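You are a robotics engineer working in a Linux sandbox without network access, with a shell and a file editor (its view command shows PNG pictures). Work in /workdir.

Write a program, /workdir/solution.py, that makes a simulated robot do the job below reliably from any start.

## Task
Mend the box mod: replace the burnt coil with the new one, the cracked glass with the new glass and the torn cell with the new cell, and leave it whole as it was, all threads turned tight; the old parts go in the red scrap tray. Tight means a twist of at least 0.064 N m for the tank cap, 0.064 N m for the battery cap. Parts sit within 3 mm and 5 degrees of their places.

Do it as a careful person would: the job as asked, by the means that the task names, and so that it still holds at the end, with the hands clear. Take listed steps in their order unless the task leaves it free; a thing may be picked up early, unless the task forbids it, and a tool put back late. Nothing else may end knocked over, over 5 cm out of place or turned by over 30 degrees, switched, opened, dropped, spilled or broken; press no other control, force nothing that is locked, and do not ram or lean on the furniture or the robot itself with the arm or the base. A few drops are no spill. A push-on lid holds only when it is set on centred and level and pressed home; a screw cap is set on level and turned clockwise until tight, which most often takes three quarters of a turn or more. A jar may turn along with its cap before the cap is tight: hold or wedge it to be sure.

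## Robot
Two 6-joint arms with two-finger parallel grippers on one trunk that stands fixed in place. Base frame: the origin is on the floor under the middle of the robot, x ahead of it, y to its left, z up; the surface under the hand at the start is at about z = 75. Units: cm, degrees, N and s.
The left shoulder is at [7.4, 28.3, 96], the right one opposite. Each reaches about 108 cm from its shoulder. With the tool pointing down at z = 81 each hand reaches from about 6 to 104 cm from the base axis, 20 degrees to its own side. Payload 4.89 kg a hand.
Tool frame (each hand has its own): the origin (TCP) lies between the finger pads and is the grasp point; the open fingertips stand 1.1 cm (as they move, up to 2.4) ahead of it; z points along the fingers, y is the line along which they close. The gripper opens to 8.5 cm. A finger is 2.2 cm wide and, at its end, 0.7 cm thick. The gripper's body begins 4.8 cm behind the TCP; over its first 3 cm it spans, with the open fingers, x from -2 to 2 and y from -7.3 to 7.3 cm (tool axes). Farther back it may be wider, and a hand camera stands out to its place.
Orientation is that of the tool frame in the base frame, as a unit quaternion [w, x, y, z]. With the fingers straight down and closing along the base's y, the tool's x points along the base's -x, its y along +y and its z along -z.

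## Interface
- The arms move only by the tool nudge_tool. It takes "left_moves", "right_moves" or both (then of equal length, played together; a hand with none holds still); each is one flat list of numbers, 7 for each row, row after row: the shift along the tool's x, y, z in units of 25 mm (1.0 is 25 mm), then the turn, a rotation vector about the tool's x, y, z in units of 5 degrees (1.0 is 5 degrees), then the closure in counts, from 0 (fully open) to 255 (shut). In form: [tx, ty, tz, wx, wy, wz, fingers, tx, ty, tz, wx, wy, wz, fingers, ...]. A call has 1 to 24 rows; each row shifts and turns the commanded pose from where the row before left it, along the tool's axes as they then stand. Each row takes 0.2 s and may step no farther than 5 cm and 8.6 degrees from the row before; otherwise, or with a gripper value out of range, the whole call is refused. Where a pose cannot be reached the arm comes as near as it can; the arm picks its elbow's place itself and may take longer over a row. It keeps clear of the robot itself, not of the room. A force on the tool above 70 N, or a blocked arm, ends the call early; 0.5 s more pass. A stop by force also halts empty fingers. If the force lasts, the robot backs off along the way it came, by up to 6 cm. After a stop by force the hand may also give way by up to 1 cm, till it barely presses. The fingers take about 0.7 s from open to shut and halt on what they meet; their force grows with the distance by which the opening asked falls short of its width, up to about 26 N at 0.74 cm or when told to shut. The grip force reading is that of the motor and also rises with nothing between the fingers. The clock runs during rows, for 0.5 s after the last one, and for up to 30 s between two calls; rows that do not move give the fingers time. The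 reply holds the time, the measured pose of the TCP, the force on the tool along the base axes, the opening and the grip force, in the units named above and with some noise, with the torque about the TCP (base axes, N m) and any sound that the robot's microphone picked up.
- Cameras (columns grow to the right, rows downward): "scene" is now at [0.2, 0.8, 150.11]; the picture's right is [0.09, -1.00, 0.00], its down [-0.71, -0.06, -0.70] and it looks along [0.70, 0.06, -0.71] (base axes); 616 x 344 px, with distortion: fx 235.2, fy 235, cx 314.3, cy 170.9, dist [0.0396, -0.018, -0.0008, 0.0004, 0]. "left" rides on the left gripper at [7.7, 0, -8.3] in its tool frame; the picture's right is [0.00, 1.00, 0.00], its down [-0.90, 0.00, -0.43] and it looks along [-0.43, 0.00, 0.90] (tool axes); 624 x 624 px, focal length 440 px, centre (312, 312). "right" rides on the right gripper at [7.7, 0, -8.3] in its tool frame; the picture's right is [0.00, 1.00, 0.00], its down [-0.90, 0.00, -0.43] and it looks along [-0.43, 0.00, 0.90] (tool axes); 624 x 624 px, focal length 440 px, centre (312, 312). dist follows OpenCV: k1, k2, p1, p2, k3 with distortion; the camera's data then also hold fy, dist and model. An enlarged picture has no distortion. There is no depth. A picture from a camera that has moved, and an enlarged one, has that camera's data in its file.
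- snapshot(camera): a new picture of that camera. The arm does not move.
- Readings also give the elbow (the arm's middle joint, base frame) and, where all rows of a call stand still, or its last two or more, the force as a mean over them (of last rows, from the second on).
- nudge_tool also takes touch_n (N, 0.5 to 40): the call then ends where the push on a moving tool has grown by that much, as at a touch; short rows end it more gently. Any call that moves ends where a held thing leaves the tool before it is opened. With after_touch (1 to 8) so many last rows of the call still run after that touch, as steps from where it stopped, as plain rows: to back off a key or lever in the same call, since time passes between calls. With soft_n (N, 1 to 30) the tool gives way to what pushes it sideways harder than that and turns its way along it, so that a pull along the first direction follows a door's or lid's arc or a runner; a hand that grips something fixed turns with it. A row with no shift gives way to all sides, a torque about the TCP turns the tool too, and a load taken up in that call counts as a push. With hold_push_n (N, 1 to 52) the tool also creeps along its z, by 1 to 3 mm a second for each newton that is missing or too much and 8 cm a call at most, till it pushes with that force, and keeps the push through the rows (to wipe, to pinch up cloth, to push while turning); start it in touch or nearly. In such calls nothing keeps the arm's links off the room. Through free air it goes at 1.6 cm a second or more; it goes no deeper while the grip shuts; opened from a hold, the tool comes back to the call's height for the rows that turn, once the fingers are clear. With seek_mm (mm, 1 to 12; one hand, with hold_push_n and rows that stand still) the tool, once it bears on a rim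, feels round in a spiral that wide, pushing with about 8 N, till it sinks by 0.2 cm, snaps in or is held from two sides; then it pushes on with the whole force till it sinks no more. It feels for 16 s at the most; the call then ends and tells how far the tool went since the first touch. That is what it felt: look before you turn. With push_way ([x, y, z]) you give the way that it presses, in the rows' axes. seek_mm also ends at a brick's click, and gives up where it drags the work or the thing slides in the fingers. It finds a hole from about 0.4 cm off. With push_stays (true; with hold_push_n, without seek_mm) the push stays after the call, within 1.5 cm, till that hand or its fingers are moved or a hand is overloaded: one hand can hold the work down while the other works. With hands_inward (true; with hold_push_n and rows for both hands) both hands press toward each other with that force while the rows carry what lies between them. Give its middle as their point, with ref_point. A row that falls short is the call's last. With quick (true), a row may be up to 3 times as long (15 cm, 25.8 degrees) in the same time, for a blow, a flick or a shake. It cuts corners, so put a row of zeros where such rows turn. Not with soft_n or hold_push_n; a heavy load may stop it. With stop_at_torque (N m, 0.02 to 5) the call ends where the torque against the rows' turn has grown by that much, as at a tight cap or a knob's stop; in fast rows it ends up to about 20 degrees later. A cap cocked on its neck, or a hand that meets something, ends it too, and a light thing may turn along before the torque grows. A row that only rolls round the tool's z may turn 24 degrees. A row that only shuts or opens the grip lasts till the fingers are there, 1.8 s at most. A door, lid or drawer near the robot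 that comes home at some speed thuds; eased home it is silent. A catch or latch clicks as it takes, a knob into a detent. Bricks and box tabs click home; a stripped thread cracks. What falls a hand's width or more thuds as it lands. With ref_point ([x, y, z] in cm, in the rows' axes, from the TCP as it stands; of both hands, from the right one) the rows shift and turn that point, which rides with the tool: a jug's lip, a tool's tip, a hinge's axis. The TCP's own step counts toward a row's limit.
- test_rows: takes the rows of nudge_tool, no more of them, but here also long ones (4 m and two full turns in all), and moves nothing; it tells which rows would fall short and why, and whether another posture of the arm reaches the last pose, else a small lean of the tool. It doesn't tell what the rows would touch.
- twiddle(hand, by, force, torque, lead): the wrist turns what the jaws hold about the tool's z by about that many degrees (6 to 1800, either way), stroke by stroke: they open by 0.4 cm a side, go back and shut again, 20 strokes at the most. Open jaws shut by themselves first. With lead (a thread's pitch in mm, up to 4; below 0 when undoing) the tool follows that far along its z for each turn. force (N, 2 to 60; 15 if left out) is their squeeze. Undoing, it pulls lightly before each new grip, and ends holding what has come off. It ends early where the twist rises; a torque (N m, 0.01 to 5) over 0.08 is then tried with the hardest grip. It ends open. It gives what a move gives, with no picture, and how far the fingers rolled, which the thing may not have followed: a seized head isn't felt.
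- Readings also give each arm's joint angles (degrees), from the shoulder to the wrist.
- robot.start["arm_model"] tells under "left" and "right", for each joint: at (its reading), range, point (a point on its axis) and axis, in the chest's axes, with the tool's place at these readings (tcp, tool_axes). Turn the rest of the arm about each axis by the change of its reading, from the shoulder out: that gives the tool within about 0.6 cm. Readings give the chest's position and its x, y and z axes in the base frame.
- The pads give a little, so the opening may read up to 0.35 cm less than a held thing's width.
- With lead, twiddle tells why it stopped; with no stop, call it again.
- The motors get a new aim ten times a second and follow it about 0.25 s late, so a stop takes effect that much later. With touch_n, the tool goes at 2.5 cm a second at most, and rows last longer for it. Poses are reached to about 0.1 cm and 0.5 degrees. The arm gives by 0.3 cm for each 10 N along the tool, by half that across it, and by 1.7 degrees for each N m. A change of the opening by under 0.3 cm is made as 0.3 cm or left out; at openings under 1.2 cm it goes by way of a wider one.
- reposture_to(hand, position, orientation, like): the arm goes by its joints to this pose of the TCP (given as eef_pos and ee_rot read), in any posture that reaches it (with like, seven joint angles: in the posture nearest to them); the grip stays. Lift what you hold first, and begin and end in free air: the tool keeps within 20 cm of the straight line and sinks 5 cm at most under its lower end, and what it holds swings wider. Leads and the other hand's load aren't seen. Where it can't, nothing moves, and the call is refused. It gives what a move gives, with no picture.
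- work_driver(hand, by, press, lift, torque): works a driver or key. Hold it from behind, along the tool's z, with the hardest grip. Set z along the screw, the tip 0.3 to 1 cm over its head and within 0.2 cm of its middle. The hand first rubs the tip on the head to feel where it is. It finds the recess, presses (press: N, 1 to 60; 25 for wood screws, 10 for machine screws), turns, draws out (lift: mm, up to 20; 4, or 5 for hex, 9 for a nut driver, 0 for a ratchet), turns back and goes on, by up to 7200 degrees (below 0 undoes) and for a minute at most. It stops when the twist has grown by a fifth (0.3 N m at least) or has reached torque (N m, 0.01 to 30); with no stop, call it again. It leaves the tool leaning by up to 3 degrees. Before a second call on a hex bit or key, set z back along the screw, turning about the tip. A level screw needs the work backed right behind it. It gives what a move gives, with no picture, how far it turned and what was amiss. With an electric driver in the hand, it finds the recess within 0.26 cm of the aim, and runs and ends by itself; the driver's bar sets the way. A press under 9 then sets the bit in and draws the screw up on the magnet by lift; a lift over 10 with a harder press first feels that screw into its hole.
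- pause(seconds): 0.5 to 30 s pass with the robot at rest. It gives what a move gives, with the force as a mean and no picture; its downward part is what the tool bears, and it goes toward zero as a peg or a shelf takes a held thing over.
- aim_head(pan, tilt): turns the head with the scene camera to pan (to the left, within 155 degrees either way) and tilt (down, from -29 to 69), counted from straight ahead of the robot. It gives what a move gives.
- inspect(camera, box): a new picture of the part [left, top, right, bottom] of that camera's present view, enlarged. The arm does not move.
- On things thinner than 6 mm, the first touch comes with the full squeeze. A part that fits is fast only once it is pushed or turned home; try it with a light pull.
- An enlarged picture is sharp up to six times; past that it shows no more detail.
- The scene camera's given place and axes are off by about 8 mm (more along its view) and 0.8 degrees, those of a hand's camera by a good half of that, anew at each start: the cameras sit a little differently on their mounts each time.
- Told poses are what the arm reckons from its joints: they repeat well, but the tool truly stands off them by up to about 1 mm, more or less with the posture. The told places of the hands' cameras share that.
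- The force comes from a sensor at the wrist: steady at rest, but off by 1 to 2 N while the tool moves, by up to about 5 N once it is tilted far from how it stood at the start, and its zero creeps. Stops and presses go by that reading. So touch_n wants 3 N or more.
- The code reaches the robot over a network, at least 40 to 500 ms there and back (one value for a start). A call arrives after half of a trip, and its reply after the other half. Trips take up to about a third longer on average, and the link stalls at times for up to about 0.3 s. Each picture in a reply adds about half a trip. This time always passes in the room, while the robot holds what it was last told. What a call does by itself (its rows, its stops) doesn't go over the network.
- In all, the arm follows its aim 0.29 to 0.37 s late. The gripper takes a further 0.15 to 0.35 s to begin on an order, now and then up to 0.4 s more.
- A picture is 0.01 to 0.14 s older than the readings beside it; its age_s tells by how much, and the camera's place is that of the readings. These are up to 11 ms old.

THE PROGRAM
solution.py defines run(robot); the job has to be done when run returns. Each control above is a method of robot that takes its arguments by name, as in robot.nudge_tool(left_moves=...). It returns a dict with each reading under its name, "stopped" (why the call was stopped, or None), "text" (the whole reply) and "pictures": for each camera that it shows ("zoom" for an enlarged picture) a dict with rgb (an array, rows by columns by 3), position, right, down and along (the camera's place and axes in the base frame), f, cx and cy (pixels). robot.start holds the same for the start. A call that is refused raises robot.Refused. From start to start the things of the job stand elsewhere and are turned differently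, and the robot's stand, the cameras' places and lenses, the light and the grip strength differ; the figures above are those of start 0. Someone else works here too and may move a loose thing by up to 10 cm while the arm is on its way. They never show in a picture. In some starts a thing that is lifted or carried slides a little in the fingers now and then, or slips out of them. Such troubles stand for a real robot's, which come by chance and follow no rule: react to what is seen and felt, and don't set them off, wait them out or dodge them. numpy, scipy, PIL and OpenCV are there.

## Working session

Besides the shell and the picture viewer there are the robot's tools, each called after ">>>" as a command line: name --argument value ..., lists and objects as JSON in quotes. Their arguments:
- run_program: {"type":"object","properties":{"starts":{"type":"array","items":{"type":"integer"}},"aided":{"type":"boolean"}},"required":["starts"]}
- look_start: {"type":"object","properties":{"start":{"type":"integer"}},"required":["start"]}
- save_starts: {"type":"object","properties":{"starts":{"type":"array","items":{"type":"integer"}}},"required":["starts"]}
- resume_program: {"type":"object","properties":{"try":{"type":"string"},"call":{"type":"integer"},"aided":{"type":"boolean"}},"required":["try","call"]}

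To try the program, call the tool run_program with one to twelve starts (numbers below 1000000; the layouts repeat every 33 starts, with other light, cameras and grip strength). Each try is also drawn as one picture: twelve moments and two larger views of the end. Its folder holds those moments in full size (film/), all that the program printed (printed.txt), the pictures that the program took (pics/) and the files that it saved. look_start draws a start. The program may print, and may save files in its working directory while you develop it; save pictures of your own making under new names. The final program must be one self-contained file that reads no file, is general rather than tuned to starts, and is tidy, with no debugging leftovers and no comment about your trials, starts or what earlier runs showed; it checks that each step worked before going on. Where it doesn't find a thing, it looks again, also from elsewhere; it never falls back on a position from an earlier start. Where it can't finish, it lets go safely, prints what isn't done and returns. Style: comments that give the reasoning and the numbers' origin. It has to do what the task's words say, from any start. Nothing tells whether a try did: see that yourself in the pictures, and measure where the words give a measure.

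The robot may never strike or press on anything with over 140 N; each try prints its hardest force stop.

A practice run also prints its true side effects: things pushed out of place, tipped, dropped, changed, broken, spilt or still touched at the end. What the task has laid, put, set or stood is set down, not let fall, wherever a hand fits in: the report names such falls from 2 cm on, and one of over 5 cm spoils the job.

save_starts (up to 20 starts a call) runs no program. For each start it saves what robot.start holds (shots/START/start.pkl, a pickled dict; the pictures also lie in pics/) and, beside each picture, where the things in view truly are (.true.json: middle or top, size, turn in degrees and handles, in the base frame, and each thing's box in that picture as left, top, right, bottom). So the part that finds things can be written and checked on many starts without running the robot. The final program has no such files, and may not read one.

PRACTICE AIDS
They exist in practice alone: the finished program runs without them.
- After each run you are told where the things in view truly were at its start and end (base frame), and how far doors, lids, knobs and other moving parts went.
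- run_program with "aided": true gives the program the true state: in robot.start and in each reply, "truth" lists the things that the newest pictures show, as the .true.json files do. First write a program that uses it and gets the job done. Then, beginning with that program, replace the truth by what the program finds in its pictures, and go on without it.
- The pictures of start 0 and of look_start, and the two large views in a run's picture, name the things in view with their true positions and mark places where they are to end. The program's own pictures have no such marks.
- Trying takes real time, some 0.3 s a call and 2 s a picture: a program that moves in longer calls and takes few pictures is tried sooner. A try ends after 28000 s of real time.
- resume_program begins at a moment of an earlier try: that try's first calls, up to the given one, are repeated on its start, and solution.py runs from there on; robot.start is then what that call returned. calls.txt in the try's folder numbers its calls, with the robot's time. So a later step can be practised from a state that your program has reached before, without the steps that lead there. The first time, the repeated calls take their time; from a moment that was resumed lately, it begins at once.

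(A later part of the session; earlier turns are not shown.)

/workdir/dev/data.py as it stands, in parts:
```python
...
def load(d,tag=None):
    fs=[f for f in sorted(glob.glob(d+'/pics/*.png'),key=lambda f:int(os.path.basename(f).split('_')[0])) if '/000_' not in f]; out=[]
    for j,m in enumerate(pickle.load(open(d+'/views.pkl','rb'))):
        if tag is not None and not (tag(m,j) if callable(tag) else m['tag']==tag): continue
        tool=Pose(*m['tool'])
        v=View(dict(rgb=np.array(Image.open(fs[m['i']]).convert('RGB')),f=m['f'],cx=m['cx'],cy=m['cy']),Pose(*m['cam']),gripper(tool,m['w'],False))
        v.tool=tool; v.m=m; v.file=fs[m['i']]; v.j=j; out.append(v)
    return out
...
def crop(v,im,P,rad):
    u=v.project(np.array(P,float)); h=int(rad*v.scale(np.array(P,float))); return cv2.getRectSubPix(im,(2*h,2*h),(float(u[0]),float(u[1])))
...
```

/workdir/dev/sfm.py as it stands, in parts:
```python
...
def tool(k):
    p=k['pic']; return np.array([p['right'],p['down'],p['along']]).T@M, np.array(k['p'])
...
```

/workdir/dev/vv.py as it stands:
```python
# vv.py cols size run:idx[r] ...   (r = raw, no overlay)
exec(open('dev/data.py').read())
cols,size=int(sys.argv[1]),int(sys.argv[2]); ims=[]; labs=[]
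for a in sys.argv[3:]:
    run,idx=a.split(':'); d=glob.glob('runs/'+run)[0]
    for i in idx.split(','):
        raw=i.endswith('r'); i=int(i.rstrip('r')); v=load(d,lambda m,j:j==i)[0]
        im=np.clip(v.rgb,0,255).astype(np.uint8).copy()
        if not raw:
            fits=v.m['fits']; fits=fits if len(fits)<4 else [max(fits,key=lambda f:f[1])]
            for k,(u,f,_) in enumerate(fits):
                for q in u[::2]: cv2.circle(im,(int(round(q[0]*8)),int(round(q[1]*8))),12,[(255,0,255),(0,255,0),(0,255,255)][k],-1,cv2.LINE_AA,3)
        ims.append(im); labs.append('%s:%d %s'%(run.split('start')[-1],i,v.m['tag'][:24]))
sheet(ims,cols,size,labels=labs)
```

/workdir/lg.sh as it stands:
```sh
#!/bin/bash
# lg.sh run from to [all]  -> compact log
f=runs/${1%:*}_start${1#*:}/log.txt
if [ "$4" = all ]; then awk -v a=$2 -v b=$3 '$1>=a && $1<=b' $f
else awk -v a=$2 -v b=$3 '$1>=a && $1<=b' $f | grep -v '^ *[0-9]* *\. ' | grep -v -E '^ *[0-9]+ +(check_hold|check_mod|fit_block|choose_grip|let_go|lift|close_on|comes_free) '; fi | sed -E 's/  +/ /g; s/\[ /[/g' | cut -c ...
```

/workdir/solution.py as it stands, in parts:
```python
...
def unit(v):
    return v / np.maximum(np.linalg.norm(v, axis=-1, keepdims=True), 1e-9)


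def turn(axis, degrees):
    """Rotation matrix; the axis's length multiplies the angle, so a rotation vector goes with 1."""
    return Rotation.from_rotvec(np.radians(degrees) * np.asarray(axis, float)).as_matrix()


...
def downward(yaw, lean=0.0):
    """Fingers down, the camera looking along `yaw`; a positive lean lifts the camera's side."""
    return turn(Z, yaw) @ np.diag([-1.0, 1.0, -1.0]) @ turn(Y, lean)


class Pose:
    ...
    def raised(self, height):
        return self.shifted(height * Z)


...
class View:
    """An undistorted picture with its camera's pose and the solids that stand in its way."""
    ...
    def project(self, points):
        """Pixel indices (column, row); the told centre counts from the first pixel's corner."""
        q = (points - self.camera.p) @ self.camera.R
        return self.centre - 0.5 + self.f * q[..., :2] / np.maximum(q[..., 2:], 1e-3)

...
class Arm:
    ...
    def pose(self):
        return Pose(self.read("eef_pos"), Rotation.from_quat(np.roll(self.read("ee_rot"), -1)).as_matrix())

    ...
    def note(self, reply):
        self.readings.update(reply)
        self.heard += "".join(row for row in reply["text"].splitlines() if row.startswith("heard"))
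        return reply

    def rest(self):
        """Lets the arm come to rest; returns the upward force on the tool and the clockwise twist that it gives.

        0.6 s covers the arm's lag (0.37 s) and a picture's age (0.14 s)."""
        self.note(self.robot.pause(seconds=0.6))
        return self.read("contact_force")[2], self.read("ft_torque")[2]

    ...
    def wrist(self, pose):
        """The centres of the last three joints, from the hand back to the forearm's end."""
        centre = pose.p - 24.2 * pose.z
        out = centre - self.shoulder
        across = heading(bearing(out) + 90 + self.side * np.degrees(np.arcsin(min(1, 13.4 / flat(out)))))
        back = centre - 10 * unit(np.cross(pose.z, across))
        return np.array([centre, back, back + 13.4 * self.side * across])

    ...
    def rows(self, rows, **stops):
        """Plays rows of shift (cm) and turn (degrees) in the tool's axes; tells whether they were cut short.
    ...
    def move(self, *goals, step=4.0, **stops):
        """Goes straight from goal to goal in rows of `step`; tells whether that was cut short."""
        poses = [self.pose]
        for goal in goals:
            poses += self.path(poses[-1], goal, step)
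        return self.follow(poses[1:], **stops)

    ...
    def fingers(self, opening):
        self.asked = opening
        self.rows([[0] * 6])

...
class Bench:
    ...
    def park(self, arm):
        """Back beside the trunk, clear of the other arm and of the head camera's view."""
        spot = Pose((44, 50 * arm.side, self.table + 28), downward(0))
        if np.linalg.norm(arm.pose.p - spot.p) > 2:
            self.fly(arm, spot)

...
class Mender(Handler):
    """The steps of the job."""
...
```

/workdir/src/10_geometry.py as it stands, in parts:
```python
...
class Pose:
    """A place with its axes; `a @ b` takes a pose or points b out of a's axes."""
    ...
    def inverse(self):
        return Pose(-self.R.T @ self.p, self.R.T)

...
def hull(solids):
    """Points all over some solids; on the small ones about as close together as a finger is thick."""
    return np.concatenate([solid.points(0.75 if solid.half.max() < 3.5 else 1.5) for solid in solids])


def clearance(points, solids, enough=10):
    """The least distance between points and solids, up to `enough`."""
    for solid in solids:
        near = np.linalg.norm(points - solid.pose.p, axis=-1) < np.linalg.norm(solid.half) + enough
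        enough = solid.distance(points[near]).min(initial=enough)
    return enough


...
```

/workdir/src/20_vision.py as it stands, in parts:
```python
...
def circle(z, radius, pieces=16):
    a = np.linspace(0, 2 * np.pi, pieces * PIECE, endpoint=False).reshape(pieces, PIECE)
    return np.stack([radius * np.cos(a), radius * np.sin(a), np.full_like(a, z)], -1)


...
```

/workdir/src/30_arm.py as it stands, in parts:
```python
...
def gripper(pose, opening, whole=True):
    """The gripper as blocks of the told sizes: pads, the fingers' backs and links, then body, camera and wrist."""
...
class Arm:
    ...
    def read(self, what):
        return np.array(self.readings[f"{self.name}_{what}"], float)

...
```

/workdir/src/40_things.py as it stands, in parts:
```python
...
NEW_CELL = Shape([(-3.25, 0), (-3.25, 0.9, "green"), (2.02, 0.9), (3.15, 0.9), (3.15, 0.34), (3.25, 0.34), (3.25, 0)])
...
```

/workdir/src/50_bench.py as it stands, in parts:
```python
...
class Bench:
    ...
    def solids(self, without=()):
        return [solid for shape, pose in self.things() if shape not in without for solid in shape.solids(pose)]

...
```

>>> run_program --starts '[21,22,23,25,26]' --aided true

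```text
start 21: the program ran to its end; ended at 896 s after 542 calls; force stops 0; side effects: none; picture: runs/033_start21/film.png
truly, at the start (base frame, cm): new glass middle [74.9, 20.2, 76.4], turned -117.0 degrees; new cell middle [78.6, 3.5, 78.5], turned -164.0 degrees; new coil middle [85.7, 11.0, 75.9], turned -150.0 degrees; tank cap middle [79.8, -5.3, 88.0], turned -90.0 degrees; battery cap middle [79.8, -9.1, 84.5], turned -90.0 degrees; cracked glass middle [79.8, -5.3, 85.9], turned -90.0 degrees; scrap tray top [85.2, -24.0, 75.7], turned -101.0 degrees; new parts holder middle [79.8, 12.0, 76.3], turned -90.0 degrees; box mod middle [79.8, -7.2, 80.5], turned -90.0 degrees
truly, at the end (base frame, cm): new glass middle [79.8, -5.3, 85.9], turned 3.0 degrees; new cell middle [79.8, -9.1, 81.8], turned -119.0 degrees; new coil middle [79.8, -5.3, 85.2], turned 148.0 degrees; tank cap middle [79.8, -5.3, 88.0], turned -91.0 degrees; battery cap middle [79.8, -9.1, 84.5], turned -58.0 degrees; burnt coil middle [84.7, -25.3, 77.0], turned -91.0 degrees; cracked glass middle [84.2, -28.3, 77.1], turned -89.0 degrees; torn cell middle [85.6, -21.1, 76.6], turned 75.0 degrees; scrap tray top [85.2, -24.0, 75.7], turned -101.0 degrees
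truly, parts that move: 12 V socket switch turns from -12 (shut) to 12 (open) degrees: -12 at the start, -12 to -12 on the way, -12 at the end; puff tester's pump knob slides from 0 (shut) to 78 (open) mm: -0 at the start, -0 to -0 on the way, -0 at the end; blister cover turns from 0 (shut) to 120 (open) degrees: -0 at the start, -0 to -0 on the way, -0 at the end
The tank cap is tight: 0.23 N m after 721 degrees.
The battery cap is tight: 0.23 N m after 718 degrees.
The mod is mended.
calls 542 pictures 66 time 896 cpu 55 wall 410

start 22: the program ran to its end; ended at 287 s after 162 calls; force stops 0; side effects: none; picture: runs/033_start22/film.png
truly, at the start (base frame, cm): new glass middle [88.7, 13.4, 78.1], turned 164.0 degrees; new cell middle [92.0, -1.7, 78.5], turned -74.0 degrees; new coil middle [88.0, -1.2, 75.9], turned -1.0 degrees; tank cap middle [89.8, -10.3, 88.0], turned -90.0 degrees; battery cap middle [89.8, -14.1, 84.5], turned -90.0 degrees; cracked glass middle [89.8, -10.3, 85.9], turned -90.0 degrees; scrap tray top [90.2, -31.7, 75.7], turned -93.0 degrees
truly, at the end (base frame, cm): new glass middle [88.7, 13.4, 78.1], turned 164.0 degrees; new cell middle [92.0, -1.7, 78.5], turned -74.0 degrees; new coil middle [88.0, -1.2, 75.9], turned -1.0 degrees; tank cap middle [71.7, -16.2, 76.9], turned 150.0 degrees; battery cap middle [89.8, -14.1, 84.5], turned -90.0 degrees; burnt coil middle [90.1, -33.0, 77.0], turned -90.0 degrees; cracked glass middle [90.0, -36.1, 77.1], turned -100.0 degrees; scrap tray top [90.2, -31.7, 75.7], turned -93.0 degrees
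truly, parts that move: 12 V socket switch turns from -12 (shut) to 12 (open) degrees: -12 at the start, -12 to -12 on the way, -12 at the end; outlet B switch turns from -12 (shut) to 12 (open) degrees: -12 at the start, -12 to -12 on the way, -12 at the end; puff tester's pump knob slides from 0 (shut) to 78 (open) mm: -0 at the start, -0 to -0 on the way, -0 at the end; blister cover turns from 0 (shut) to 120 (open) degrees: -0 at the start, -0 to -0 on the way, -0 at the end
Stopped: no hand can get at the new coil. Not done: fit the new coil; fit the new glass; screw on the tank cap; take off the battery cap; scrap the torn cell; fit the new cell; screw on the battery cap; check the cracked glass in the tray; check the burnt coil in the tray; check the torn cell in the tray.
calls 162 pictures 33 time 287 cpu 30 wall 152

start 23: the program ran to its end; ended at 1468 s after 721 calls; force stops 0; side effects: none; picture: runs/033_start23/film.png
truly, at the start (base frame, cm): new glass middle [66.6, 28.1, 76.3], turned -162.0 degrees; new cell middle [74.0, 13.3, 78.2], turned -99.0 degrees; new coil middle [85.8, 23.1, 75.9], turned 52.0 degrees; tank cap middle [79.8, 4.7, 88.0], turned -90.0 degrees; battery cap middle [79.8, 0.9, 84.5], turned -90.0 degrees; cracked glass middle [79.8, 4.7, 85.9], turned -90.0 degrees; scrap tray top [85.7, -14.3, 75.7], turned -92.0 degrees
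truly, at the end (base frame, cm): new glass middle [79.8, 4.7, 85.9], turned -34.0 degrees; new cell middle [79.8, 0.9, 81.8], turned 7.0 degrees; new coil middle [79.8, 4.7, 85.2], turned 37.0 degrees; tank cap middle [79.8, 4.7, 88.0], turned -59.0 degrees; battery cap middle [79.8, 0.9, 84.5], turned -78.0 degrees; burnt coil middle [85.3, -15.6, 77.0], turned -90.0 degrees; cracked glass middle [85.3, -18.6, 77.1], turned -90.0 degrees; torn cell middle [87.2, -11.2, 76.6], turned -75.0 degrees; scrap tray top [85.7, -14.2, 75.7], turned -92.0 degrees
truly, parts that move: puff tester's pump knob slides from 0 (shut) to 78 (open) mm: -0 at the start, -0 to -0 on the way, -0 at the end; blister cover turns from 0 (shut) to 120 (open) degrees: -0 at the start, -0 to -0 on the way, -0 at the end; 12 V socket switch turns from -12 (shut) to 12 (open) degrees: -12 at the start, -12 to -12 on the way, -12 at the end; adapter's folding pins turns from 0 (shut) to 90 (open) degrees: 0 at the start, 0 to 0 on the way, 0 at the end
Trying again: the burnt coil holds fast.
Trying again: the new glass is not as it was.
Trying again: the new glass is not as it was.
Trying again: the new glass is not as it was.
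The tank cap is tight: 0.18 N m after 722 degrees.
The battery cap is tight: 0.23 N m after 716 degrees.
The mod is mended.
calls 721 pictures 114 time 1468 cpu 213 wall 764

start 25: the program ran to its end; ended at 1315 s after 699 calls; force stops 0; side effects: none; picture: runs/033_start25/film.png
truly, at the start (base frame, cm): new glass middle [78.9, 1.3, 76.6], turned -179.0 degrees; new cell middle [74.2, 12.4, 78.2], turned 89.0 degrees; new coil middle [73.1, 16.9, 75.6], turned 23.0 degrees; tank cap middle [79.8, -5.3, 88.0], turned -90.0 degrees; battery cap middle [79.8, -9.1, 84.5], turned -90.0 degrees; cracked glass middle [79.8, -5.3, 85.9], turned -90.0 degrees; scrap tray top [86.6, -26.3, 75.7], turned -80.0 degrees
truly, at the end (base frame, cm): new glass middle [79.8, -5.4, 85.9], turned 31.0 degrees; new cell middle [79.7, -9.1, 81.8], turned 78.0 degrees; new coil middle [79.8, -5.3, 85.2], turned 31.0 degrees; tank cap middle [79.8, -5.3, 88.0], turned -91.0 degrees; battery cap middle [79.8, -9.1, 84.5], turned -32.0 degrees; burnt coil middle [87.0, -27.5, 77.0], turned -90.0 degrees; cracked glass middle [87.3, -30.6, 77.1], turned -90.0 degrees; torn cell middle [85.9, -23.4, 76.6], turned 120.0 degrees; scrap tray top [86.6, -26.3, 75.7], turned -80.0 degrees
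truly, parts that move: 12 V socket switch turns from -12 (shut) to 12 (open) degrees: -12 at the start, -12 to -12 on the way, -12 at the end; puff tester's pump knob slides from 0 (shut) to 78 (open) mm: -0 at the start, -0 to -0 on the way, -0 at the end; blister cover turns from 0 (shut) to 120 (open) degrees: -0 at the start, -0 to -0 on the way, -0 at the end; adapter's folding pins turns from 0 (shut) to 90 (open) degrees: 0 at the start, 0 to 0 on the way, 0 at the end; near tobacco pack's tray slides from 0 (shut) to 78 (open) mm: 0 at the start, 0 to 0 on the way, 0 at the end; outlet B switch turns from -12 (shut) to 12 (open) degrees: -12 at the start, -12 to -12 on the way, -12 at the end
Trying again: the burnt coil holds fast.
Trying again: the new glass is not as it was.
The tank cap is tight: 0.28 N m after 720 degrees.
Trying again: the new cell is not in the fingers.
Trying again: the new cell is not in the fingers.
The battery cap is tight: 0.22 N m after 719 degrees.
The mod is mended.
calls 699 pictures 98 time 1315 cpu 95 wall 579

start 26: the program ran to its end; ended at 652 s after 325 calls; force stops 0; side effects: none; picture: runs/033_start26/film.png
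truly, at the start (base frame, cm): new glass middle [86.3, 15.0, 76.5], turned -84.0 degrees; new cell middle [74.1, 25.7, 78.2], turned -163.0 degrees; new coil middle [85.1, 21.3, 75.9], turned 151.0 degrees; tank cap middle [79.8, 4.7, 88.0], turned -90.0 degrees; battery cap middle [79.8, 0.9, 84.5], turned -90.0 degrees; cracked glass middle [79.8, 4.7, 85.9], turned -90.0 degrees; scrap tray top [85.6, -16.0, 75.7], turned -114.0 degrees; red scrap tray middle [85.6, -16.0, 76.5], turned -114.0 degrees; new parts holder middle [79.8, 22.0, 76.3], turned -90.0 degrees
truly, at the end (base frame, cm): new glass middle [86.3, 15.0, 76.5], turned -84.0 degrees; new cell middle [74.1, 25.7, 78.2], turned -163.0 degrees; new coil middle [85.1, 21.3, 75.9], turned 151.0 degrees; tank cap middle [65.7, -5.3, 76.9], turned -180.0 degrees; battery cap middle [79.8, 0.9, 84.5], turned -90.0 degrees; cracked glass middle [83.7, -19.9, 77.1], turned -98.0 degrees; scrap tray top [85.6, -16.0, 75.7], turned -114.0 degrees
truly, parts that move: puff tester's pump knob slides from 0 (shut) to 78 (open) mm: -0 at the start, -0 to -0 on the way, -0 at the end; blister cover turns from 0 (shut) to 120 (open) degrees: -0 at the start, -0 to -0 on the way, -0 at the end; 12 V socket switch turns from -12 (shut) to 12 (open) degrees: -12 at the start, -12 to -12 on the way, -12 at the end; near tobacco pack's tray slides from 0 (shut) to 78 (open) mm: 0 at the start, 0 to 0 on the way, 0 at the end
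Trying again: the fingers met something over the new coil.
Trying again: the fingers met something over the new coil.
Trying again: the fingers met something over the new coil.
Trying again: the fingers met something over the new coil.
Trying again: the fingers met something over the new coil.
Trying again: the fingers met something over the new coil.
Trying again: the fingers met something over the new coil.
Trying again: the fingers met something over the new coil.
Trying again: the fingers met something over the new coil.
Trying again: the fingers met something over the new coil.
Trying again: the fingers met something over the new coil.
Trying again: the fingers met something over the new coil.
Stopped: the step fails again and again. Not done: fit the new coil; fit the new glass; screw on the tank cap; take off the battery cap; scrap the torn cell; fit the new cell; screw on the battery cap; check the cracked glass in the tray; check the burnt coil in the tray; check the torn cell in the tray.
calls 325 pictures 64 time 652 cpu 79 wall 315
```

```bash
cd /workdir; W=190 ./lg.sh 033:26 150 200 all | grep -v ' fit (' | head -60; python3 - <<'EOF'
import pickle
for r in ('22','26'):
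    V=pickle.load(open(f'runs/033_start{r}/views.pkl','rb'))
    print(r,[(i,v['n'],v['tag'][:18]) for i,v in enumerate(V)][:32]); print(V[-1]['blocks'], V[-1]['truth'].get('new parts holder'))
EOF
```

```text
 150 TRUTH burnt coil [79.8, 4.7, 86.3] yaw -90.0 tilt 0
 150 . r 9 touch_=15 [79.78, 4.66, 88.79] F [0.0, 0.1, -0.6] Tz -0.01 w 1.2 30.6 heard: pop
 151 = comes_free True 
 151 lift burnt coil 0.28
 152 . r 1 touch_=15 [79.77, 4.73, 89.08] F [0.2, 0.1, -0.8] Tz -0.02 w 1.2 30.5 
 152 set_down burnt coil ()
 153 TRUTH burnt coil [84.9, -17.2, 82.0] yaw -91.0 tilt 0
 153 . r 11 [84.92, -17.22, 84.45] F [0.1, -0.2, 0.2] Tz 0.0 w 1.2 30.7 
 155 fit_block v22 P[85.54 -15.79 75. ] z[0. 0. 1.]
 155 = fit_block True 
 155 check_hold burnt coil
 157 = check_hold None held [-0.05 -0. 2.46] tilt 0.4 
 158 TRUTH burnt coil [84.9, -17.1, 78.0] yaw -90.0 tilt 0
 158 . r 8 touch_=4 [84.91, -17.17, 80.43] F [-0.4, 0.1, 0.1] Tz 0.0 w 1.2 30.5 
 159 TRUTH burnt coil [84.9, -17.1, 77.0] yaw -91.0 tilt 0
 159 . r 15 touch_=3 [84.94, -17.18, 79.45] F [0.2, -0.5, 0.7] Tz -0.02 w 1.2 31.1 STOP the force on the tool changed by as much as was asked; the c
 159 let_go burnt coil
 160 . r 1 [84.94, -17.19, 79.46] F [0.3, -0.1, 0.0] Tz -0.01 w 2.24 0.1 
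 161 . r 4 [84.89, -17.18, 82.65] F [0.2, 0.1, -0.5] Tz -0.03 w 2.28 0.1 
 161 = let_go P[84.94 -17.16 76.99] z[-0. 0. 1.] 
 161 check_part burnt coil right
 163 = check_part None P[84.89 -17.17 77. ] z[0. -0. 1.] 
 163 = scrap True 
 163 fit new coil
 163 close_on new coil ()
 163 choose_grip new coil ()
 163 = choose_grip left tilt -40 P[83.76 22.42 78.02] z[0.62 -0.46 -0.63] 
 164 . r 17 [44.02, -49.94, 103.12] F [0.3, -0.2, -0.3] Tz 0.0 w 2.24 0.0 
 165 . l 24 [83.78, 22.44, 80.61] F [3.1, -0.5, -0.1] Tz -0.08 w 3.56 0.1 
 166 . l 1 [83.77, 22.44, 80.6] F [2.8, -0.8, -0.2] Tz -0.02 w 2.28 0.1 
 166 check_part new coil left
 168 = check_part None P[85.04 21.25 75.82] z[-0.88 0.48 -0. ] 
 169 . l 1 touch_=6 [83.78, 22.44, 79.91] F [2.5, -0.8, -0.3] Tz -0.02 w 2.28 0.0 STOP the force on the tool changed by as much as was asked; the c
 170 . l 1 [83.72, 22.43, 80.63] F [2.1, -1.0, -0.5] Tz 0.02 w 2.28 0.1 
 170 !! Mishap('the fingers met something over the new coil')
 170 find new coil
 170 identify new coil [85.04 21.25 75.82] (75.15)
 171 . l 19 [82.7, 18.96, 94.42] F [-0.1, 0.0, -1.2] Tz -0.03 w 2.28 0.1 
 172 . l 1 [82.7, 18.96, 94.42] F [0.0, 0.1, -1.0] Tz -0.03 w 8.52 0.1 
 175 . l 16 [83.43, 24.1, 93.1] F [0.1, -0.2, -0.6] Tz 0.03 w 8.52 0.1 
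 177 = identify True P[85.04 21.25 75.86] z[-0.88 0.48 -0. ] 
 177 fit new coil
 177 close_on new coil ()
 177 choose_grip new coil ()
 177 = choose_grip left tilt -40 P[83.73 22.4 78.06] z[0.62 -0.46 -0.63] 
 178 . l 24 [83.71, 22.69, 88.02] F [1.3, -0.4, -0.1] Tz 0.01 w 8.52 0.0 
 179 . l 7 [83.76, 22.37, 80.59] F [1.8, -0.5, -0.3] Tz 0.0 w 8.52 0.1 
 180 . l 1 [83.76, 22.38, 80.59] F [1.7, -0.9, -0.3] Tz 0.04 w 2.36 0.1 
 180 check_part new coil left
 182 = check_part None P[85.06 21.27 75.86] z[-0.88 0.48 0. ] 
 183 . l 1 touch_=6 [83.74, 22.37, 79.97] F [1.7, -0.6, -0.3] Tz 0.03 w 2.36 0.0 STOP the force on the tool changed by as much as was asked; the c
 184 . l 1 [83.75, 22.47, 80.6] F [2.1, -0.6, -0.5] Tz -0.02 w 2.36 0.1 
 184 !! Mishap('the fingers met something over the new coil')
 184 find new coil
 184 identify new coil [85.06 21.27 75.86] (75.15)
 185 . l 19 [82.69, 18.93, 94.42] F [0.1, 0.4, -0.6] Tz -0.01 w 2.36 0.1 
 186 . l 1 [82.69, 18.87, 94.41] F [-0.2, 0.1, -0.8] Tz 0.0 w 8.52 0.1 
 189 . l 14 [82.76, 23.62, 93.12] F [-0.7, 0.2, -1.3] Tz 0.01 w 8.52 0.0 
 191 = identify True P[85.05 21.24 75.88] z[-0.88 0.48 0. ] 
 191 fit new coil
22 [(0, 20, 'find_mod '), (1, 23, 'find_mod '), (2, 26, 'find_mod '), (3, 29, 'find_block '), (4, 33, 'find_block '), (5, 36, 'find_block '), (6, 39, 'seek new cell'), (7, 42, 'identify new cell'), (8, 45, 'identify new cell'), (9, 48, 'seek new glass'), (10, 51, 'identify new glass'), (11, 54, 'identify new glass'), (12, 57, 'seek new coil'), (13, 60, 'identify new coil'), (14, 63, 'identify new coil'), (15, 68, 'close_on tank cap'), (16, 103, 'set_down tank cap'), (17, 109, 'check_part tank ca'), (18, 113, 'close_on cracked g'), (19, 126, 'set_down cracked g'), (20, 128, 'set_down cracked g'), (21, 134, 'check_part cracked'),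 (22, 138, 'close_on burnt coi'), (23, 153, 'set_down burnt coi'), (24, 155, 'set_down burnt coi'), (25, 161, 'check_part burnt c')]
{'red': (array([ 90.25526117, -31.49044631,  75.07099179]), array([[-0.99841874, -0.0562141 ,  0.        ],
       [ 0.0562141 , -0.99841874,  0.        ],
       [ 0.        ,  0.        ,  1.        ]])), 'blue': (array([89.75082262,  6.96487365, 75.07099179]), array([[ 0.99998104, -0.0061581 ,  0.        ],
       [ 0.0061581 ,  0.99998104,  0.        ],
       [ 0.        ,  0.        ,  1.        ]]))} ([89.8, 7.0, 76.3], -90.0, 0)
26 [(0, 17, 'find_mod '), (1, 20, 'find_mod '), (2, 23, 'find_mod '), (3, 27, 'find_block '), (4, 31, 'find_block '), (5, 34, 'seek new cell'), (6, 37, 'identify new cell'), (7, 40, 'identify new cell'), (8, 43, 'seek new glass'), (9, 46, 'identify new glass'), (10, 49, 'identify new glass'), (11, 52, 'seek new coil'), (12, 55, 'identify new coil'), (13, 58, 'identify new coil'), (14, 62, 'close_on tank cap'), (15, 104, 'set_down tank cap'), (16, 110, 'check_part tank ca'), (17, 115, 'close_on cracked g'), (18, 128, 'set_down cracked g'), (19, 130, 'set_down cracked g'), (20, 136, 'check_part cracked'), (21, 140, 'close_on burnt coi'), (22, 155, 'set_down burnt coi'), (23, 157, 'set_down burnt coi'), (24, 163, 'check_part burnt c'), (25, 168, 'check_part new coi'), (26, 174, 'identify new coil'), (27, 177, 'identify new coil'), (28, 182, 'check_part new coi'), (29, 188, 'identify new coil'), (30, 191, 'identify new coil'), (31, 196, 'check_part new coi')]
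{'red': (array([ 85.54801136, -15.75484541,  74.99756255]), array([[-0.91076365, -0.41292806,  0.        ],
       [ 0.41292806, -0.91076365,  0.        ],
       [ 0.        ,  0.        ,  1.        ]])), 'blue': (array([79.71270531, 21.93648069, 74.99756255]), array([[ 0.99999718,  0.00237658,  0.        ],
       [-0.00237658,  0.99999718,  0.        ],
       [ 0.        ,  0.        ,  1.        ]]))} ([79.8, 22.0, 76.3], -90.0, 0)
```

```bash
cd /workdir && export OMP_NUM_THREADS=1 OPENBLAS_NUM_THREADS=1 && python3 dev/vv.py 3 430 033_start26:11r,25r,26r 033_start22:5r,12r,13r
```

```text
(no output)
```

View /tmp/m.png

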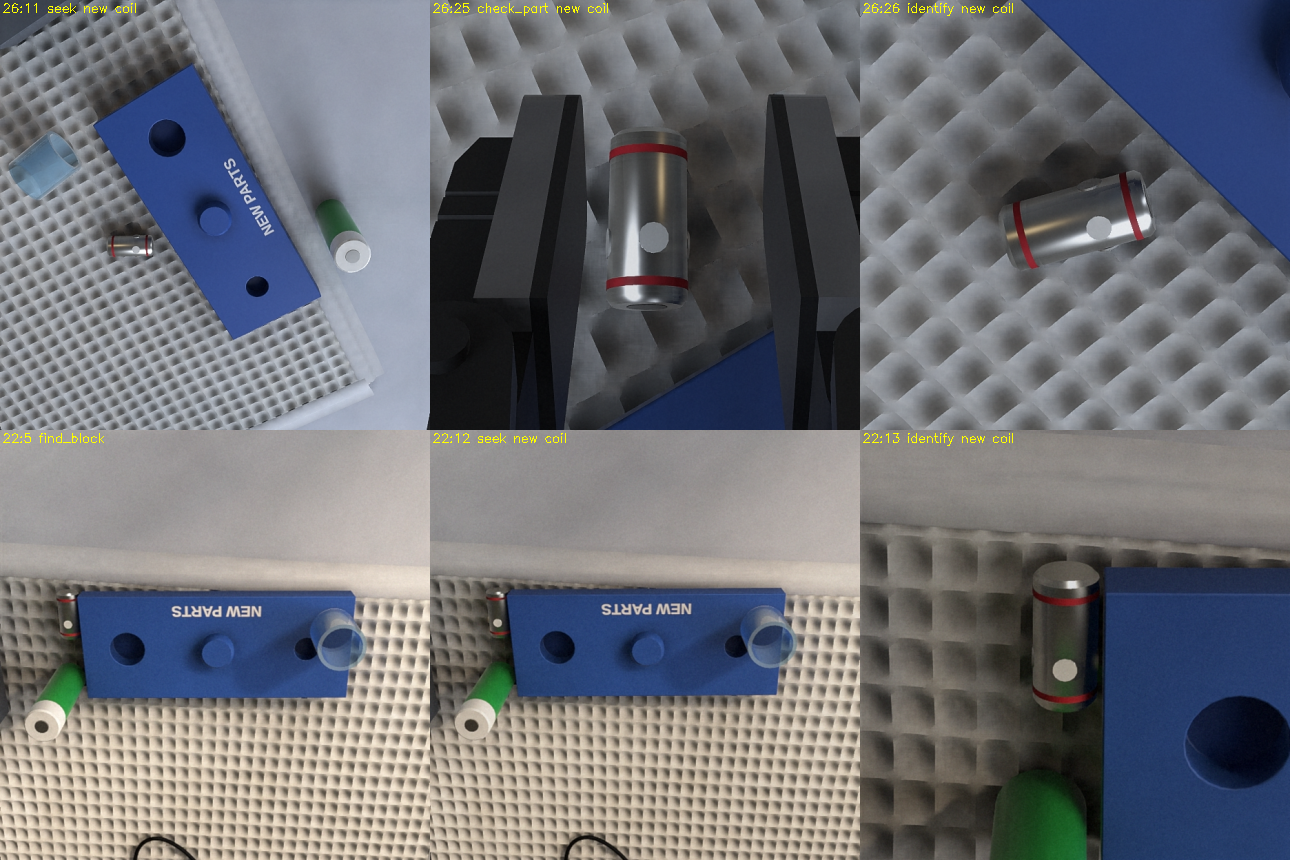

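```bash
cd /workdir && cat dev/full.py && cat > /tmp/a.py <<'EOF'
exec(open('dev/full.py').read())
import pickle
V=pickle.load(open('runs/033_start26/views.pkl','rb'))
v=V[25]; tool=Pose(*v['tool']); print(v['parts']['new cell'], v['truth']['new cell'])
cell=Pose(*v['parts']['new cell'][1])
for z in (79.9,78.02):
    T=Pose((*tool.p[:2],z),tool.R)
    rim=T.inverse()@(cell@circle(3.2,.9,2).reshape(-1,3))
    print(z); print(np.c_[rim,np.hypot(rim[:,0],rim[:,1])].round(2))
    print('hand pts vs cell',clearance(hull(gripper(T,2.3)),NEW_CELL.solids(cell)),'cell pts vs hand',clearance(hull(NEW_CELL.solids(cell)),gripper(T,2.3)))
EOF
timeout 100 python3 /tmp/a.py; ls runs/033_start26/film
```

```text
# whole program + recorded views with the bench's state at each
exec(open('dev/data.py').read())
exec(''.join(open(f).read() for f in sorted(glob.glob('src/[5678]*.py'))))
import re,types
class _R: start={}
def bench_at(m):
    b=Mender(_R); b.mod=m['mod'] and Pose(*m['mod']); b.table=b.mod.p[2] if b.mod else 75
    for c,p in m['blocks'].items(): b.blocks[TRAY if c=='red' else HOLDER]=Pose(*p)
    for p in b.parts:
        s,pose,held=m['parts'][p.name]; p.seated=s; p.pose=pose and Pose(*pose); p.held=held and Pose(*held)
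        if held: p.arm=b.arms[m['hand']=='right']; p.arm.part=p
    b.arms[0].readings.update(left_grip_width=m['w'],right_grip_width=m['w'])
    return b
def part_of(b,name): return [p for p in b.parts if p.name==name][0]
def dress(v,name):
    b=bench_at(v.m); p=part_of(b,name); v.arm=b.arms[v.m['hand']=='right']; v.screens=b.screens(v.arm,v.tool,[p.shape]); return b,p
def true_axis(t):
    return turn(Z,t[1])@turn(Y,t[2])@Z
def metas(runs):
    for d in sorted(sum((glob.glob('runs/%s_*'%a) for a in runs),[])):
        if os.path.exists(d+'/views.pkl'): yield d,pickle.load(open(d+'/views.pkl','rb'))
def ident_cases(runs):
    for d,V in metas(runs):
        j=0
        while j<len(V)-1:
            a,b=V[j],V[j+1]
            if a['tag'].startswith('identify') and b['tag']==a['tag'] and np.allclose(a['point'],b['point']) and a['fits']:
                name=a['tag'][9:]; t=b['truth'].get(name); yield d,j,name,t,(t is not None and flat(np.array(t[0])-a['point'])<3 and abs(t[0][2]-a['point'][2])<5); j+=2
            else: j+=1
(False, (array([74.09, 25.65, 78.23]), array([[ 1., -0., -0.],
       [ 0.,  1.,  0.],
       [ 0., -0.,  1.]])), None) ([74.1, 25.7, 78.2], -163.0, 0)
79.9
[[-4.99  1.65 -7.88  5.26]
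 [-5.2   1.28 -8.23  5.36]
 [-5.55  1.21 -8.66  5.68]
 [-5.9   1.47 -9.    6.08]
 [-6.12  1.97 -9.12  6.43]
 [-6.13  2.51 -8.98  6.62]
 [-5.92  2.88 -8.63  6.58]
 [-5.57  2.95 -8.2   6.3 ]
 [-5.22  2.68 -7.86  5.87]
 [-5.    2.19 -7.73  5.46]]
hand pts vs cell 1.1721205343279528 cell pts vs hand 0.8081222162108831
78.02
[[ -3.58   1.98  -9.07   4.09]
 [ -3.79   1.61  -9.42   4.12]
 [ -4.14   1.54  -9.85   4.41]
 [ -4.49   1.8  -10.19   4.84]
 [ -4.71   2.3  -10.32   5.24]
 [ -4.71   2.84 -10.18   5.5 ]
 [ -4.5    3.21  -9.82   5.53]
 [ -4.16   3.28  -9.39   5.3 ]
 [ -3.81   3.02  -9.05   4.86]
 [ -3.59   2.52  -8.93   4.38]]
hand pts vs cell 0.013192396488393932 cell pts vs hand -0.3787146186493713
00_0s.png
01_26s.png
02_49s.png
03_88s.png
04_121s.png
05_157s.png
06_198s.png
07_247s.png
08_307s.png
09_430s.png
10_550s.png
11_652s.png
```

```bash
cd /workdir && python3 - <<'EOF'
from PIL import Image
import glob
fs=['runs/033_start26/film/00_0s.png','runs/033_start26/film/08_307s.png','runs/033_start26/film/09_430s.png','runs/033_start26/film/10_550s.png']
M=Image.new('RGB',(1280,800))
for i,f in enumerate(fs):
    im=Image.open(f).convert('RGB'); print(im.size); w,h=im.size
    M.paste(im.crop((int(w*.12),int(h*.1),int(w*.62),int(h*.66))).resize((640,400),Image.LANCZOS),(i%2*640,i//2*400))
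M.save('/tmp/m.png')
EOF
grep -A14 '^169\b' runs/033_start26/calls.txt | cut -c1-260 | head -5; ls runs/033_start26 | head -20
```

```text
(640, 400)
(640, 400)
(640, 400)
(640, 400)
169 309.3 s nudge_tool
170 310.3 s nudge_tool
171 315.1 s nudge_tool
172 316.9 s nudge_tool
173 318.1 s pause
calls.txt
film
film.png
log.txt
pics
printed.txt
solution.py
views.pkl
```

View /tmp/m.png

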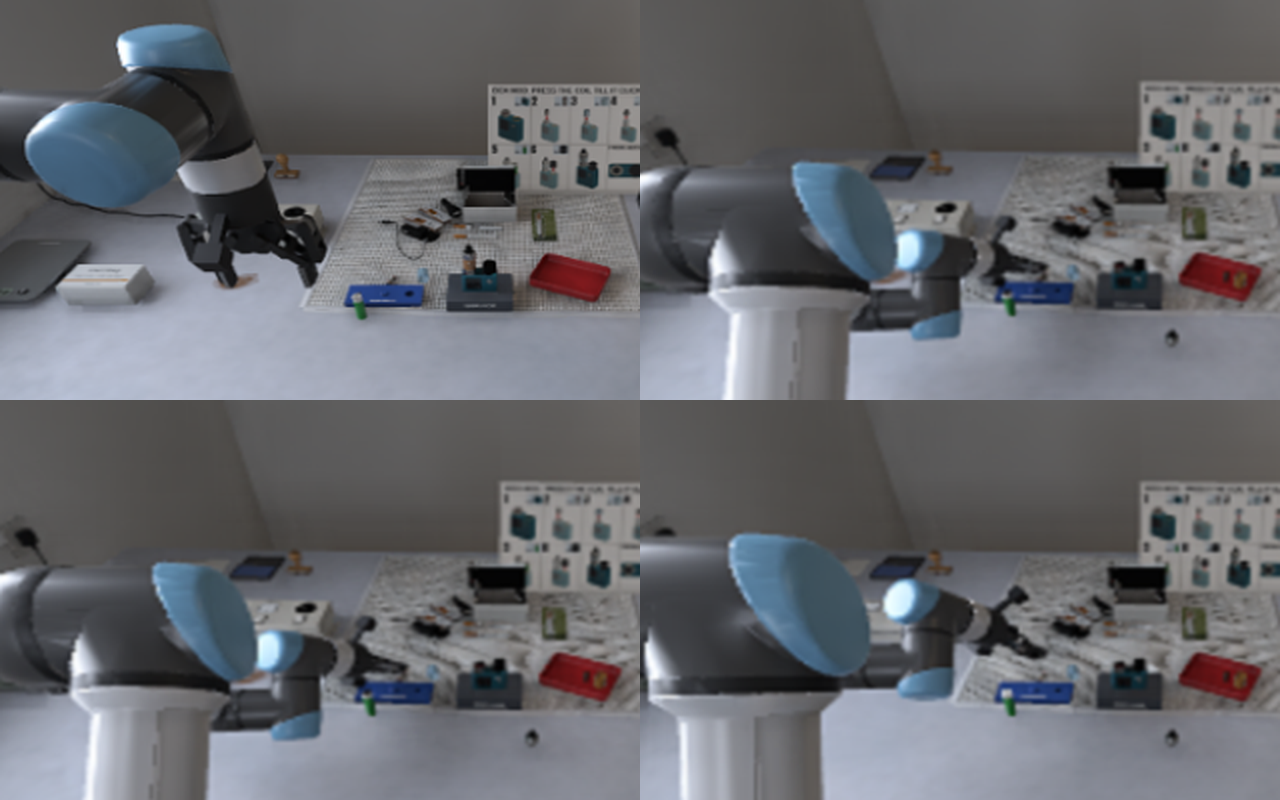

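```bash
cd /workdir && cat src/*.py > solution.py && cat >> solution.py <<'EOF'

def run(robot):
    np.set_printoptions(precision=2,suppress=True,linewidth=200)
    b=Mender(robot); a=b.arms[0]; a.asked=2.3; a.rest()
    F0,T0=a.read('contact_force'),a.read('ft_torque'); P=a.pose
    print(P.p,F0,T0,a.read('joint angles') if 'left_joint angles' in a.readings else '', 'wrist',a.wrist(P))
    for k in range(1,13):
        a.move(P.raised(-0.15*k)); r=a.note(robot.pause(seconds=1.0))
        F,T=a.read('contact_force')-F0,a.read('ft_torque')-T0
        line=''
        if np.linalg.norm(F)>3:
            c=np.cross(F,T)/(F@F)*100; line='line through %s (tool %s) dir %s'%(a.pose.p+c,a.pose.R.T@c,a.pose.R.T@unit(F))
        print(a.pose.p,F,T,line)
        if np.linalg.norm(F)>12: break
    robot.aim_head(pan=25,tilt=42)
    robot.inspect(camera='scene',box=[230,120,390,220])
    a.move(P)
EOF
```

```text
(no output)
```

>>> resume_program --try "033_start26" --call 168 --aided true

```text
start 26: the program ran to its end; ended at 332 s after 20 calls; force stops 0; side effects: cell new is still touched; picture: runs/034_start26/film.png
truly, at the start (base frame, cm): new glass middle [86.3, 15.0, 76.5], turned -84.0 degrees; new cell middle [74.1, 25.7, 78.2], turned -163.0 degrees; new coil middle [85.1, 21.3, 75.9], turned 151.0 degrees; tank cap middle [79.8, 4.7, 88.0], turned -90.0 degrees; battery cap middle [79.8, 0.9, 84.5], turned -90.0 degrees; cracked glass middle [79.8, 4.7, 85.9], turned -90.0 degrees; scrap tray top [85.6, -16.0, 75.7], turned -114.0 degrees; red scrap tray middle [85.6, -16.0, 76.5], turned -114.0 degrees; new parts holder middle [79.8, 22.0, 76.3], turned -90.0 degrees
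truly, at the end (base frame, cm): new glass middle [86.3, 15.0, 76.5], turned -84.0 degrees; new cell middle [74.1, 25.7, 78.2], turned -163.0 degrees; new coil middle [85.1, 21.3, 75.9], turned 151.0 degrees; tank cap middle [65.7, -5.3, 76.9], turned -180.0 degrees; battery cap middle [79.8, 0.9, 84.5], turned -90.0 degrees; burnt coil middle [84.9, -17.1, 77.0], turned -91.0 degrees; cracked glass middle [83.7, -19.9, 77.1], turned -98.0 degrees; scrap tray top [85.6, -16.0, 75.7], turned -114.0 degrees; new parts holder middle [79.8, 22.0, 76.3], turned -90.0 degrees; charging lead middle [100.0, 20.2, 75.5]; box mod middle [79.8, 2.8, 80.5], turned -90.0 degrees; service cradle middle [79.8, 2.8, 77.0], turned -90.0 degrees; mains adapter middle [104.3, 18.4, 76.5], turned -124.0 degrees; USB plug middle [102.4, 14.3, 75.8], turned -123.0 degrees; assembled e-cigarette's cartridge middle [102.8, 7.8, 75.8], turned 178.0 degrees; tobacco cartridge pack middle [108.4, 17.1, 76.0], turned -127.0 degrees
truly, parts that move: puff tester's pump knob slides from 0 (shut) to 78 (open) mm: -0 at the start, -0 to -0 on the way, -0 at the end; blister cover turns from 0 (shut) to 120 (open) degrees: -0 at the start, -0 to -0 on the way, -0 at the end; 12 V socket switch turns from -12 (shut) to 12 (open) degrees: -12 at the start, -12 to -12 on the way, -12 at the end; near tobacco pack's tray slides from 0 (shut) to 78 (open) mm: 0 at the start, 0 to 0 on the way, 0 at the end
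[83.77 22.43 80.61] [ 2.7 -0.4 -0.1] [ 0.01  0.24 -0.04] [ -4.7  51.9   0.   95.5 189.6  59.  163.6] wrist [[68.84 33.68 95.98]
 [61.46 33.08 89.26]
 [60.38 46.43 89.26]]
[83.78 22.43 80.53] [ 0.3 -0.2 -0.1] [ 0.01  0.03 -0.03] 
[83.8  22.45 80.3 ] [-0.5  0.1 -0.1] [-0.02 -0.07  0.01] 
[83.79 22.43 80.11] [-0.7 -0.1 -0.3] [ 0.   -0.08  0.04] 
[83.71 22.42 80.05] [-0.3 -0.4 -0.5] [-0.01 -0.05  0.05] 
[83.81 22.43 79.88] [-0.5 -0.7  1.5] [0.13 0.07 0.07] 
[83.77 22.48 79.85] [-0.1 -0.2  5.1] [0.21 0.43 0.  ] line through [75.35 26.59 79.85] (tool [-6.12  0.36 -7.08]) dir [ 0.74  0.22 -0.63]
[83.7  22.42 79.76] [ 1.8  0.9 10.6] [ 0.39  0.97 -0.12] line through [74.77 26.16 80.96] (tool [-5.55  1.2  -7.93]) dir [ 0.82  0.02 -0.57]
[83.72 22.48 79.71] [ 1.1  0.1 16.3] [ 0.59  1.48 -0.1 ] line through [74.68 26.12 80.3 ] (tool [-6.11  1.18 -7.53]) dir [ 0.78  0.14 -0.61]
```

```bash
cd /workdir && cat > dev/x_hand.py <<'EOF'

def run(robot):
    import time; t0=time.time()
    np.set_printoptions(precision=1,suppress=True,linewidth=200)
    b=Mender(robot); a=b.arms[0]; b.park(b.arms[1]); a.fingers(2.3)
    tip=np.array([79.8,4.7,89.92])
    R0=downward(180,90) if downward(180,90)[0,2]>0 else downward(0,90)
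    if R0[2,0]<0: R0=R0@turn(Z,180)
    print(R0)
    a.move(Pose((75,10,112),downward(180))); a.move(Pose((85,5,108),R0))
    for name,roll,zs,lats,top in (('-x',0,(-3,-5.5,-7,-8.5,-10,-11.5,-13,-15,-18,-22),(0,2.5,4.5,6.5),8),('y',90,(-1,-3,-5.5,-8,-10.5,-13,-16),(0,-3,4,7),9.5),('+x',180,(-5.5,-7,-8.5,-10,-11.5,-13,-15),(0,2.5,4.5),13)):
        R=R0@turn(Z,roll); down=R.T@-Z; lat=np.cross(Z,down) if name!='y' else X
        a.move(Pose((a.pose.p[0],5,108),a.pose.R)); a.rows([[0,0,0,0,0,7.5]]*12) if roll else 0
        print(name,'down',down,'roll',a.read('joint angles')[-1])
        for z in zs:
            out=[]
            for l in lats:
                if time.time()-t0>1200: return
                at=lambda h: Pose(tip-R@(down*h+lat*l+z*Z),R)
                a.move(at(top)); a.rest()
                st=a.move(at(1.0 if name!='+x' else 3),step=0.3,touch_n=4)
                q=a.pose.inverse()@tip
                out.append('%.1f'%(q@down) if st else ' - ')
                a.move(at(top))
            print(' z',z,'lat',lats,out)
EOF
cat src/*.py dev/x_hand.py > solution.py
```

```text
(no output)
```

>>> run_program --starts '[26]' --aided true

```text
start 26: the program ran to its end; ended at 823 s after 401 calls; force stops 0; side effects: none; picture: runs/035_start26/film.png
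truly, at the start (base frame, cm): new glass middle [86.3, 15.0, 76.5], turned -84.0 degrees; new cell middle [74.1, 25.7, 78.2], turned -163.0 degrees; new coil middle [85.1, 21.3, 75.9], turned 151.0 degrees; tank cap middle [79.8, 4.7, 88.0], turned -90.0 degrees; battery cap middle [79.8, 0.9, 84.5], turned -90.0 degrees; cracked glass middle [79.8, 4.7, 85.9], turned -90.0 degrees; scrap tray top [85.6, -16.0, 75.7], turned -114.0 degrees; red scrap tray middle [85.6, -16.0, 76.5], turned -114.0 degrees; new parts holder middle [79.8, 22.0, 76.3], turned -90.0 degrees
truly, at the end (base frame, cm): new glass middle [86.3, 15.0, 76.5], turned -84.0 degrees; new cell middle [68.5, 39.1, 75.9], turned 125.0 degrees; new coil middle [85.1, 21.3, 75.9], turned 151.0 degrees; scrap tray top [85.6, -16.0, 75.7], turned -114.0 degrees; assembled e-cigarette's battery middle [102.6, 2.0, 75.8], turned 178.0 degrees; service cradle middle [82.8, 2.0, 77.0], turned -105.0 degrees; assembled e-cigarette's atomiser middle [102.7, 6.0, 75.8], turned 178.0 degrees; assembled e-cigarette's cartridge middle [102.8, 7.8, 75.8], turned 178.0 degrees; bare white battery middle [106.4, 0.7, 75.8], turned 176.0 degrees; kit box lid middle [118.0, 1.2, 84.6], turned to 97.0 degrees (shut 0.0, open 105.0); unscrewed atomiser middle [107.1, 6.4, 75.8], turned 171.0 degrees; unscrewed atomiser's cartridge middle [107.4, 8.2, 75.8], turned 171.0 degrees; USB plug middle [102.4, 14.3, 75.8], turned -123.0 degrees; kit box middle [113.7, 1.1, 77.8], turned -89.0 degrees; disposable e-cigarette middle [108.1, -11.0, 75.8], turned 88.0 degrees; red scrap tray middle [85.6, -16.0, 76.5], turned -114.0 degrees
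truly, parts that move: kit box right flap turns from 0 (shut) to 100 (open) degrees: 14 at the start, 14 to 14 on the way, 14 at the end; kit box lid turns from 0 (shut) to 105 (open) degrees: 97 at the start, 97 to 97 on the way, 97 at the end
[[ 0. -0.  1.]
 [-0. -1. -0.]
 [ 1.  0. -0.]]
-x down [-1.  0.  0.] roll -175.3
 z -3 lat (0, 2.5, 4.5, 6.5) [' - ', '1.5', ' - ', ' - ']
 z -5.5 lat (0, 2.5, 4.5, 6.5) [' - ', '1.7', ' - ', ' - ']
 z -7 lat (0, 2.5, 4.5, 6.5) [' - ', '1.9', ' - ', ' - ']
 z -8.5 lat (0, 2.5, 4.5, 6.5) ['4.0', '5.2', ' - ', ' - ']
 z -10 lat (0, 2.5, 4.5, 6.5) ['4.1', '4.1', '2.7', '3.7']
 z -11.5 lat (0, 2.5, 4.5, 6.5) ['4.6', '4.1', '4.0', '4.8']
 z -13 lat (0, 2.5, 4.5, 6.5) ['5.3', '4.1', '4.6', '4.2']
 z -15 lat (0, 2.5, 4.5, 6.5) [' - ', '3.3', '3.7', '4.6']
 z -18 lat (0, 2.5, 4.5, 6.5) ['4.0', ' - ', '5.1', '4.8']
 z -22 lat (0, 2.5, 4.5, 6.5) [' - ', '4.2', ' - ', ' - ']
y down [-0.  1.  0.] roll -175.4
 z -1 lat (0, -3, 4, 7) [' - ', ' - ', '3.3', ' - ']
 z -3 lat (0, -3, 4, 7) ['2.5', ' - ', ' - ', '3.1']
 z -5.5 lat (0, -3, 4, 7) ['4.4', '3.3', ' - ', '3.1']
 z -8 lat (0, -3, 4, 7) ['5.7', '4.6', ' - ', ' - ']
 z -10.5 lat (0, -3, 4, 7) ['6.5', '5.2', ' - ', ' - ']
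 z -13 lat (0, -3, 4, 7) ['4.0', '2.5', '2.0', ' - ']
 z -16 lat (0, -3, 4, 7) ['3.7', '3.4', '3.3', '3.1']
+x down [1. 0. 0.] roll -0.1
 z -5.5 lat (0, 2.5, 4.5) [' - ', ' - ', ' - ']
 z -7 lat (0, 2.5, 4.5) [' - ', ' - ', ' - ']
 z -8.5 lat (0, 2.5, 4.5) [' - ', ' - ', ' - ']
 z -10 lat (0, 2.5, 4.5) [' - ', '4.4', '4.5']
 z -11.5 lat (0, 2.5, 4.5) ['8.8', '8.7', '5.2']
 z -13 lat (0, 2.5, 4.5) ['9.5', '9.4', '5.3']
 z -15 lat (0, 2.5, 4.5) ['8.4', '8.5', '3.4']
```

```bash
cd /workdir && cat > dev/x_hand.py <<'EOF'

def run(robot):
    from PIL import Image
    b=Mender(robot); a=b.arms[0]; b.park(b.arms[1]); a.fingers(2.3)
    robot.aim_head(pan=0,tilt=45)
    eye=np.array([0.2,0.8,150.1]); c=np.array([45,0,105.]); ray=unit(c-eye)
    for k,roll in enumerate((0,90)):
        R=np.array([np.cross(ray,-Y),ray,-Y]).T@turn(Z,roll)
        goal=Pose(c+9*R[:,2],R)
        q=Rotation.from_matrix(R).as_quat()
        try: a.note(robot.reposture_to(hand='left',position=list(goal.p),orientation=list(np.roll(q,1))))
        except Exception as e: print(e); a.move(goal)
        a.rest()
        p=robot.inspect(camera='scene',box=[254,131,374,211])['pictures']['zoom']
        v=View(p,Pose(p['position'],np.array([p['right'],p['down'],p['along']]).T))
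        im=np.array(p['rgb']).astype(np.float32); im=(255*(im/255)**0.55).astype(np.uint8)
        im=cv2.resize(im,None,fx=2,fy=2,interpolation=cv2.INTER_CUBIC)
        T=a.pose; side=X if roll==0 else Y
        for z in range(-24,4,2):
            for x in range(-10,11,2):
                u=v.project(T@(x*side+z*Z))*2
                cv2.circle(im,tuple(int(w) for w in u),2,(255,255,0) if x==0 or z==0 or z==-10 else (255,0,0),-1)
        Image.fromarray(im).save('hand%d.png'%k)
EOF
cat src/*.py dev/x_hand.py > solution.py
```

```text
(no output)
```

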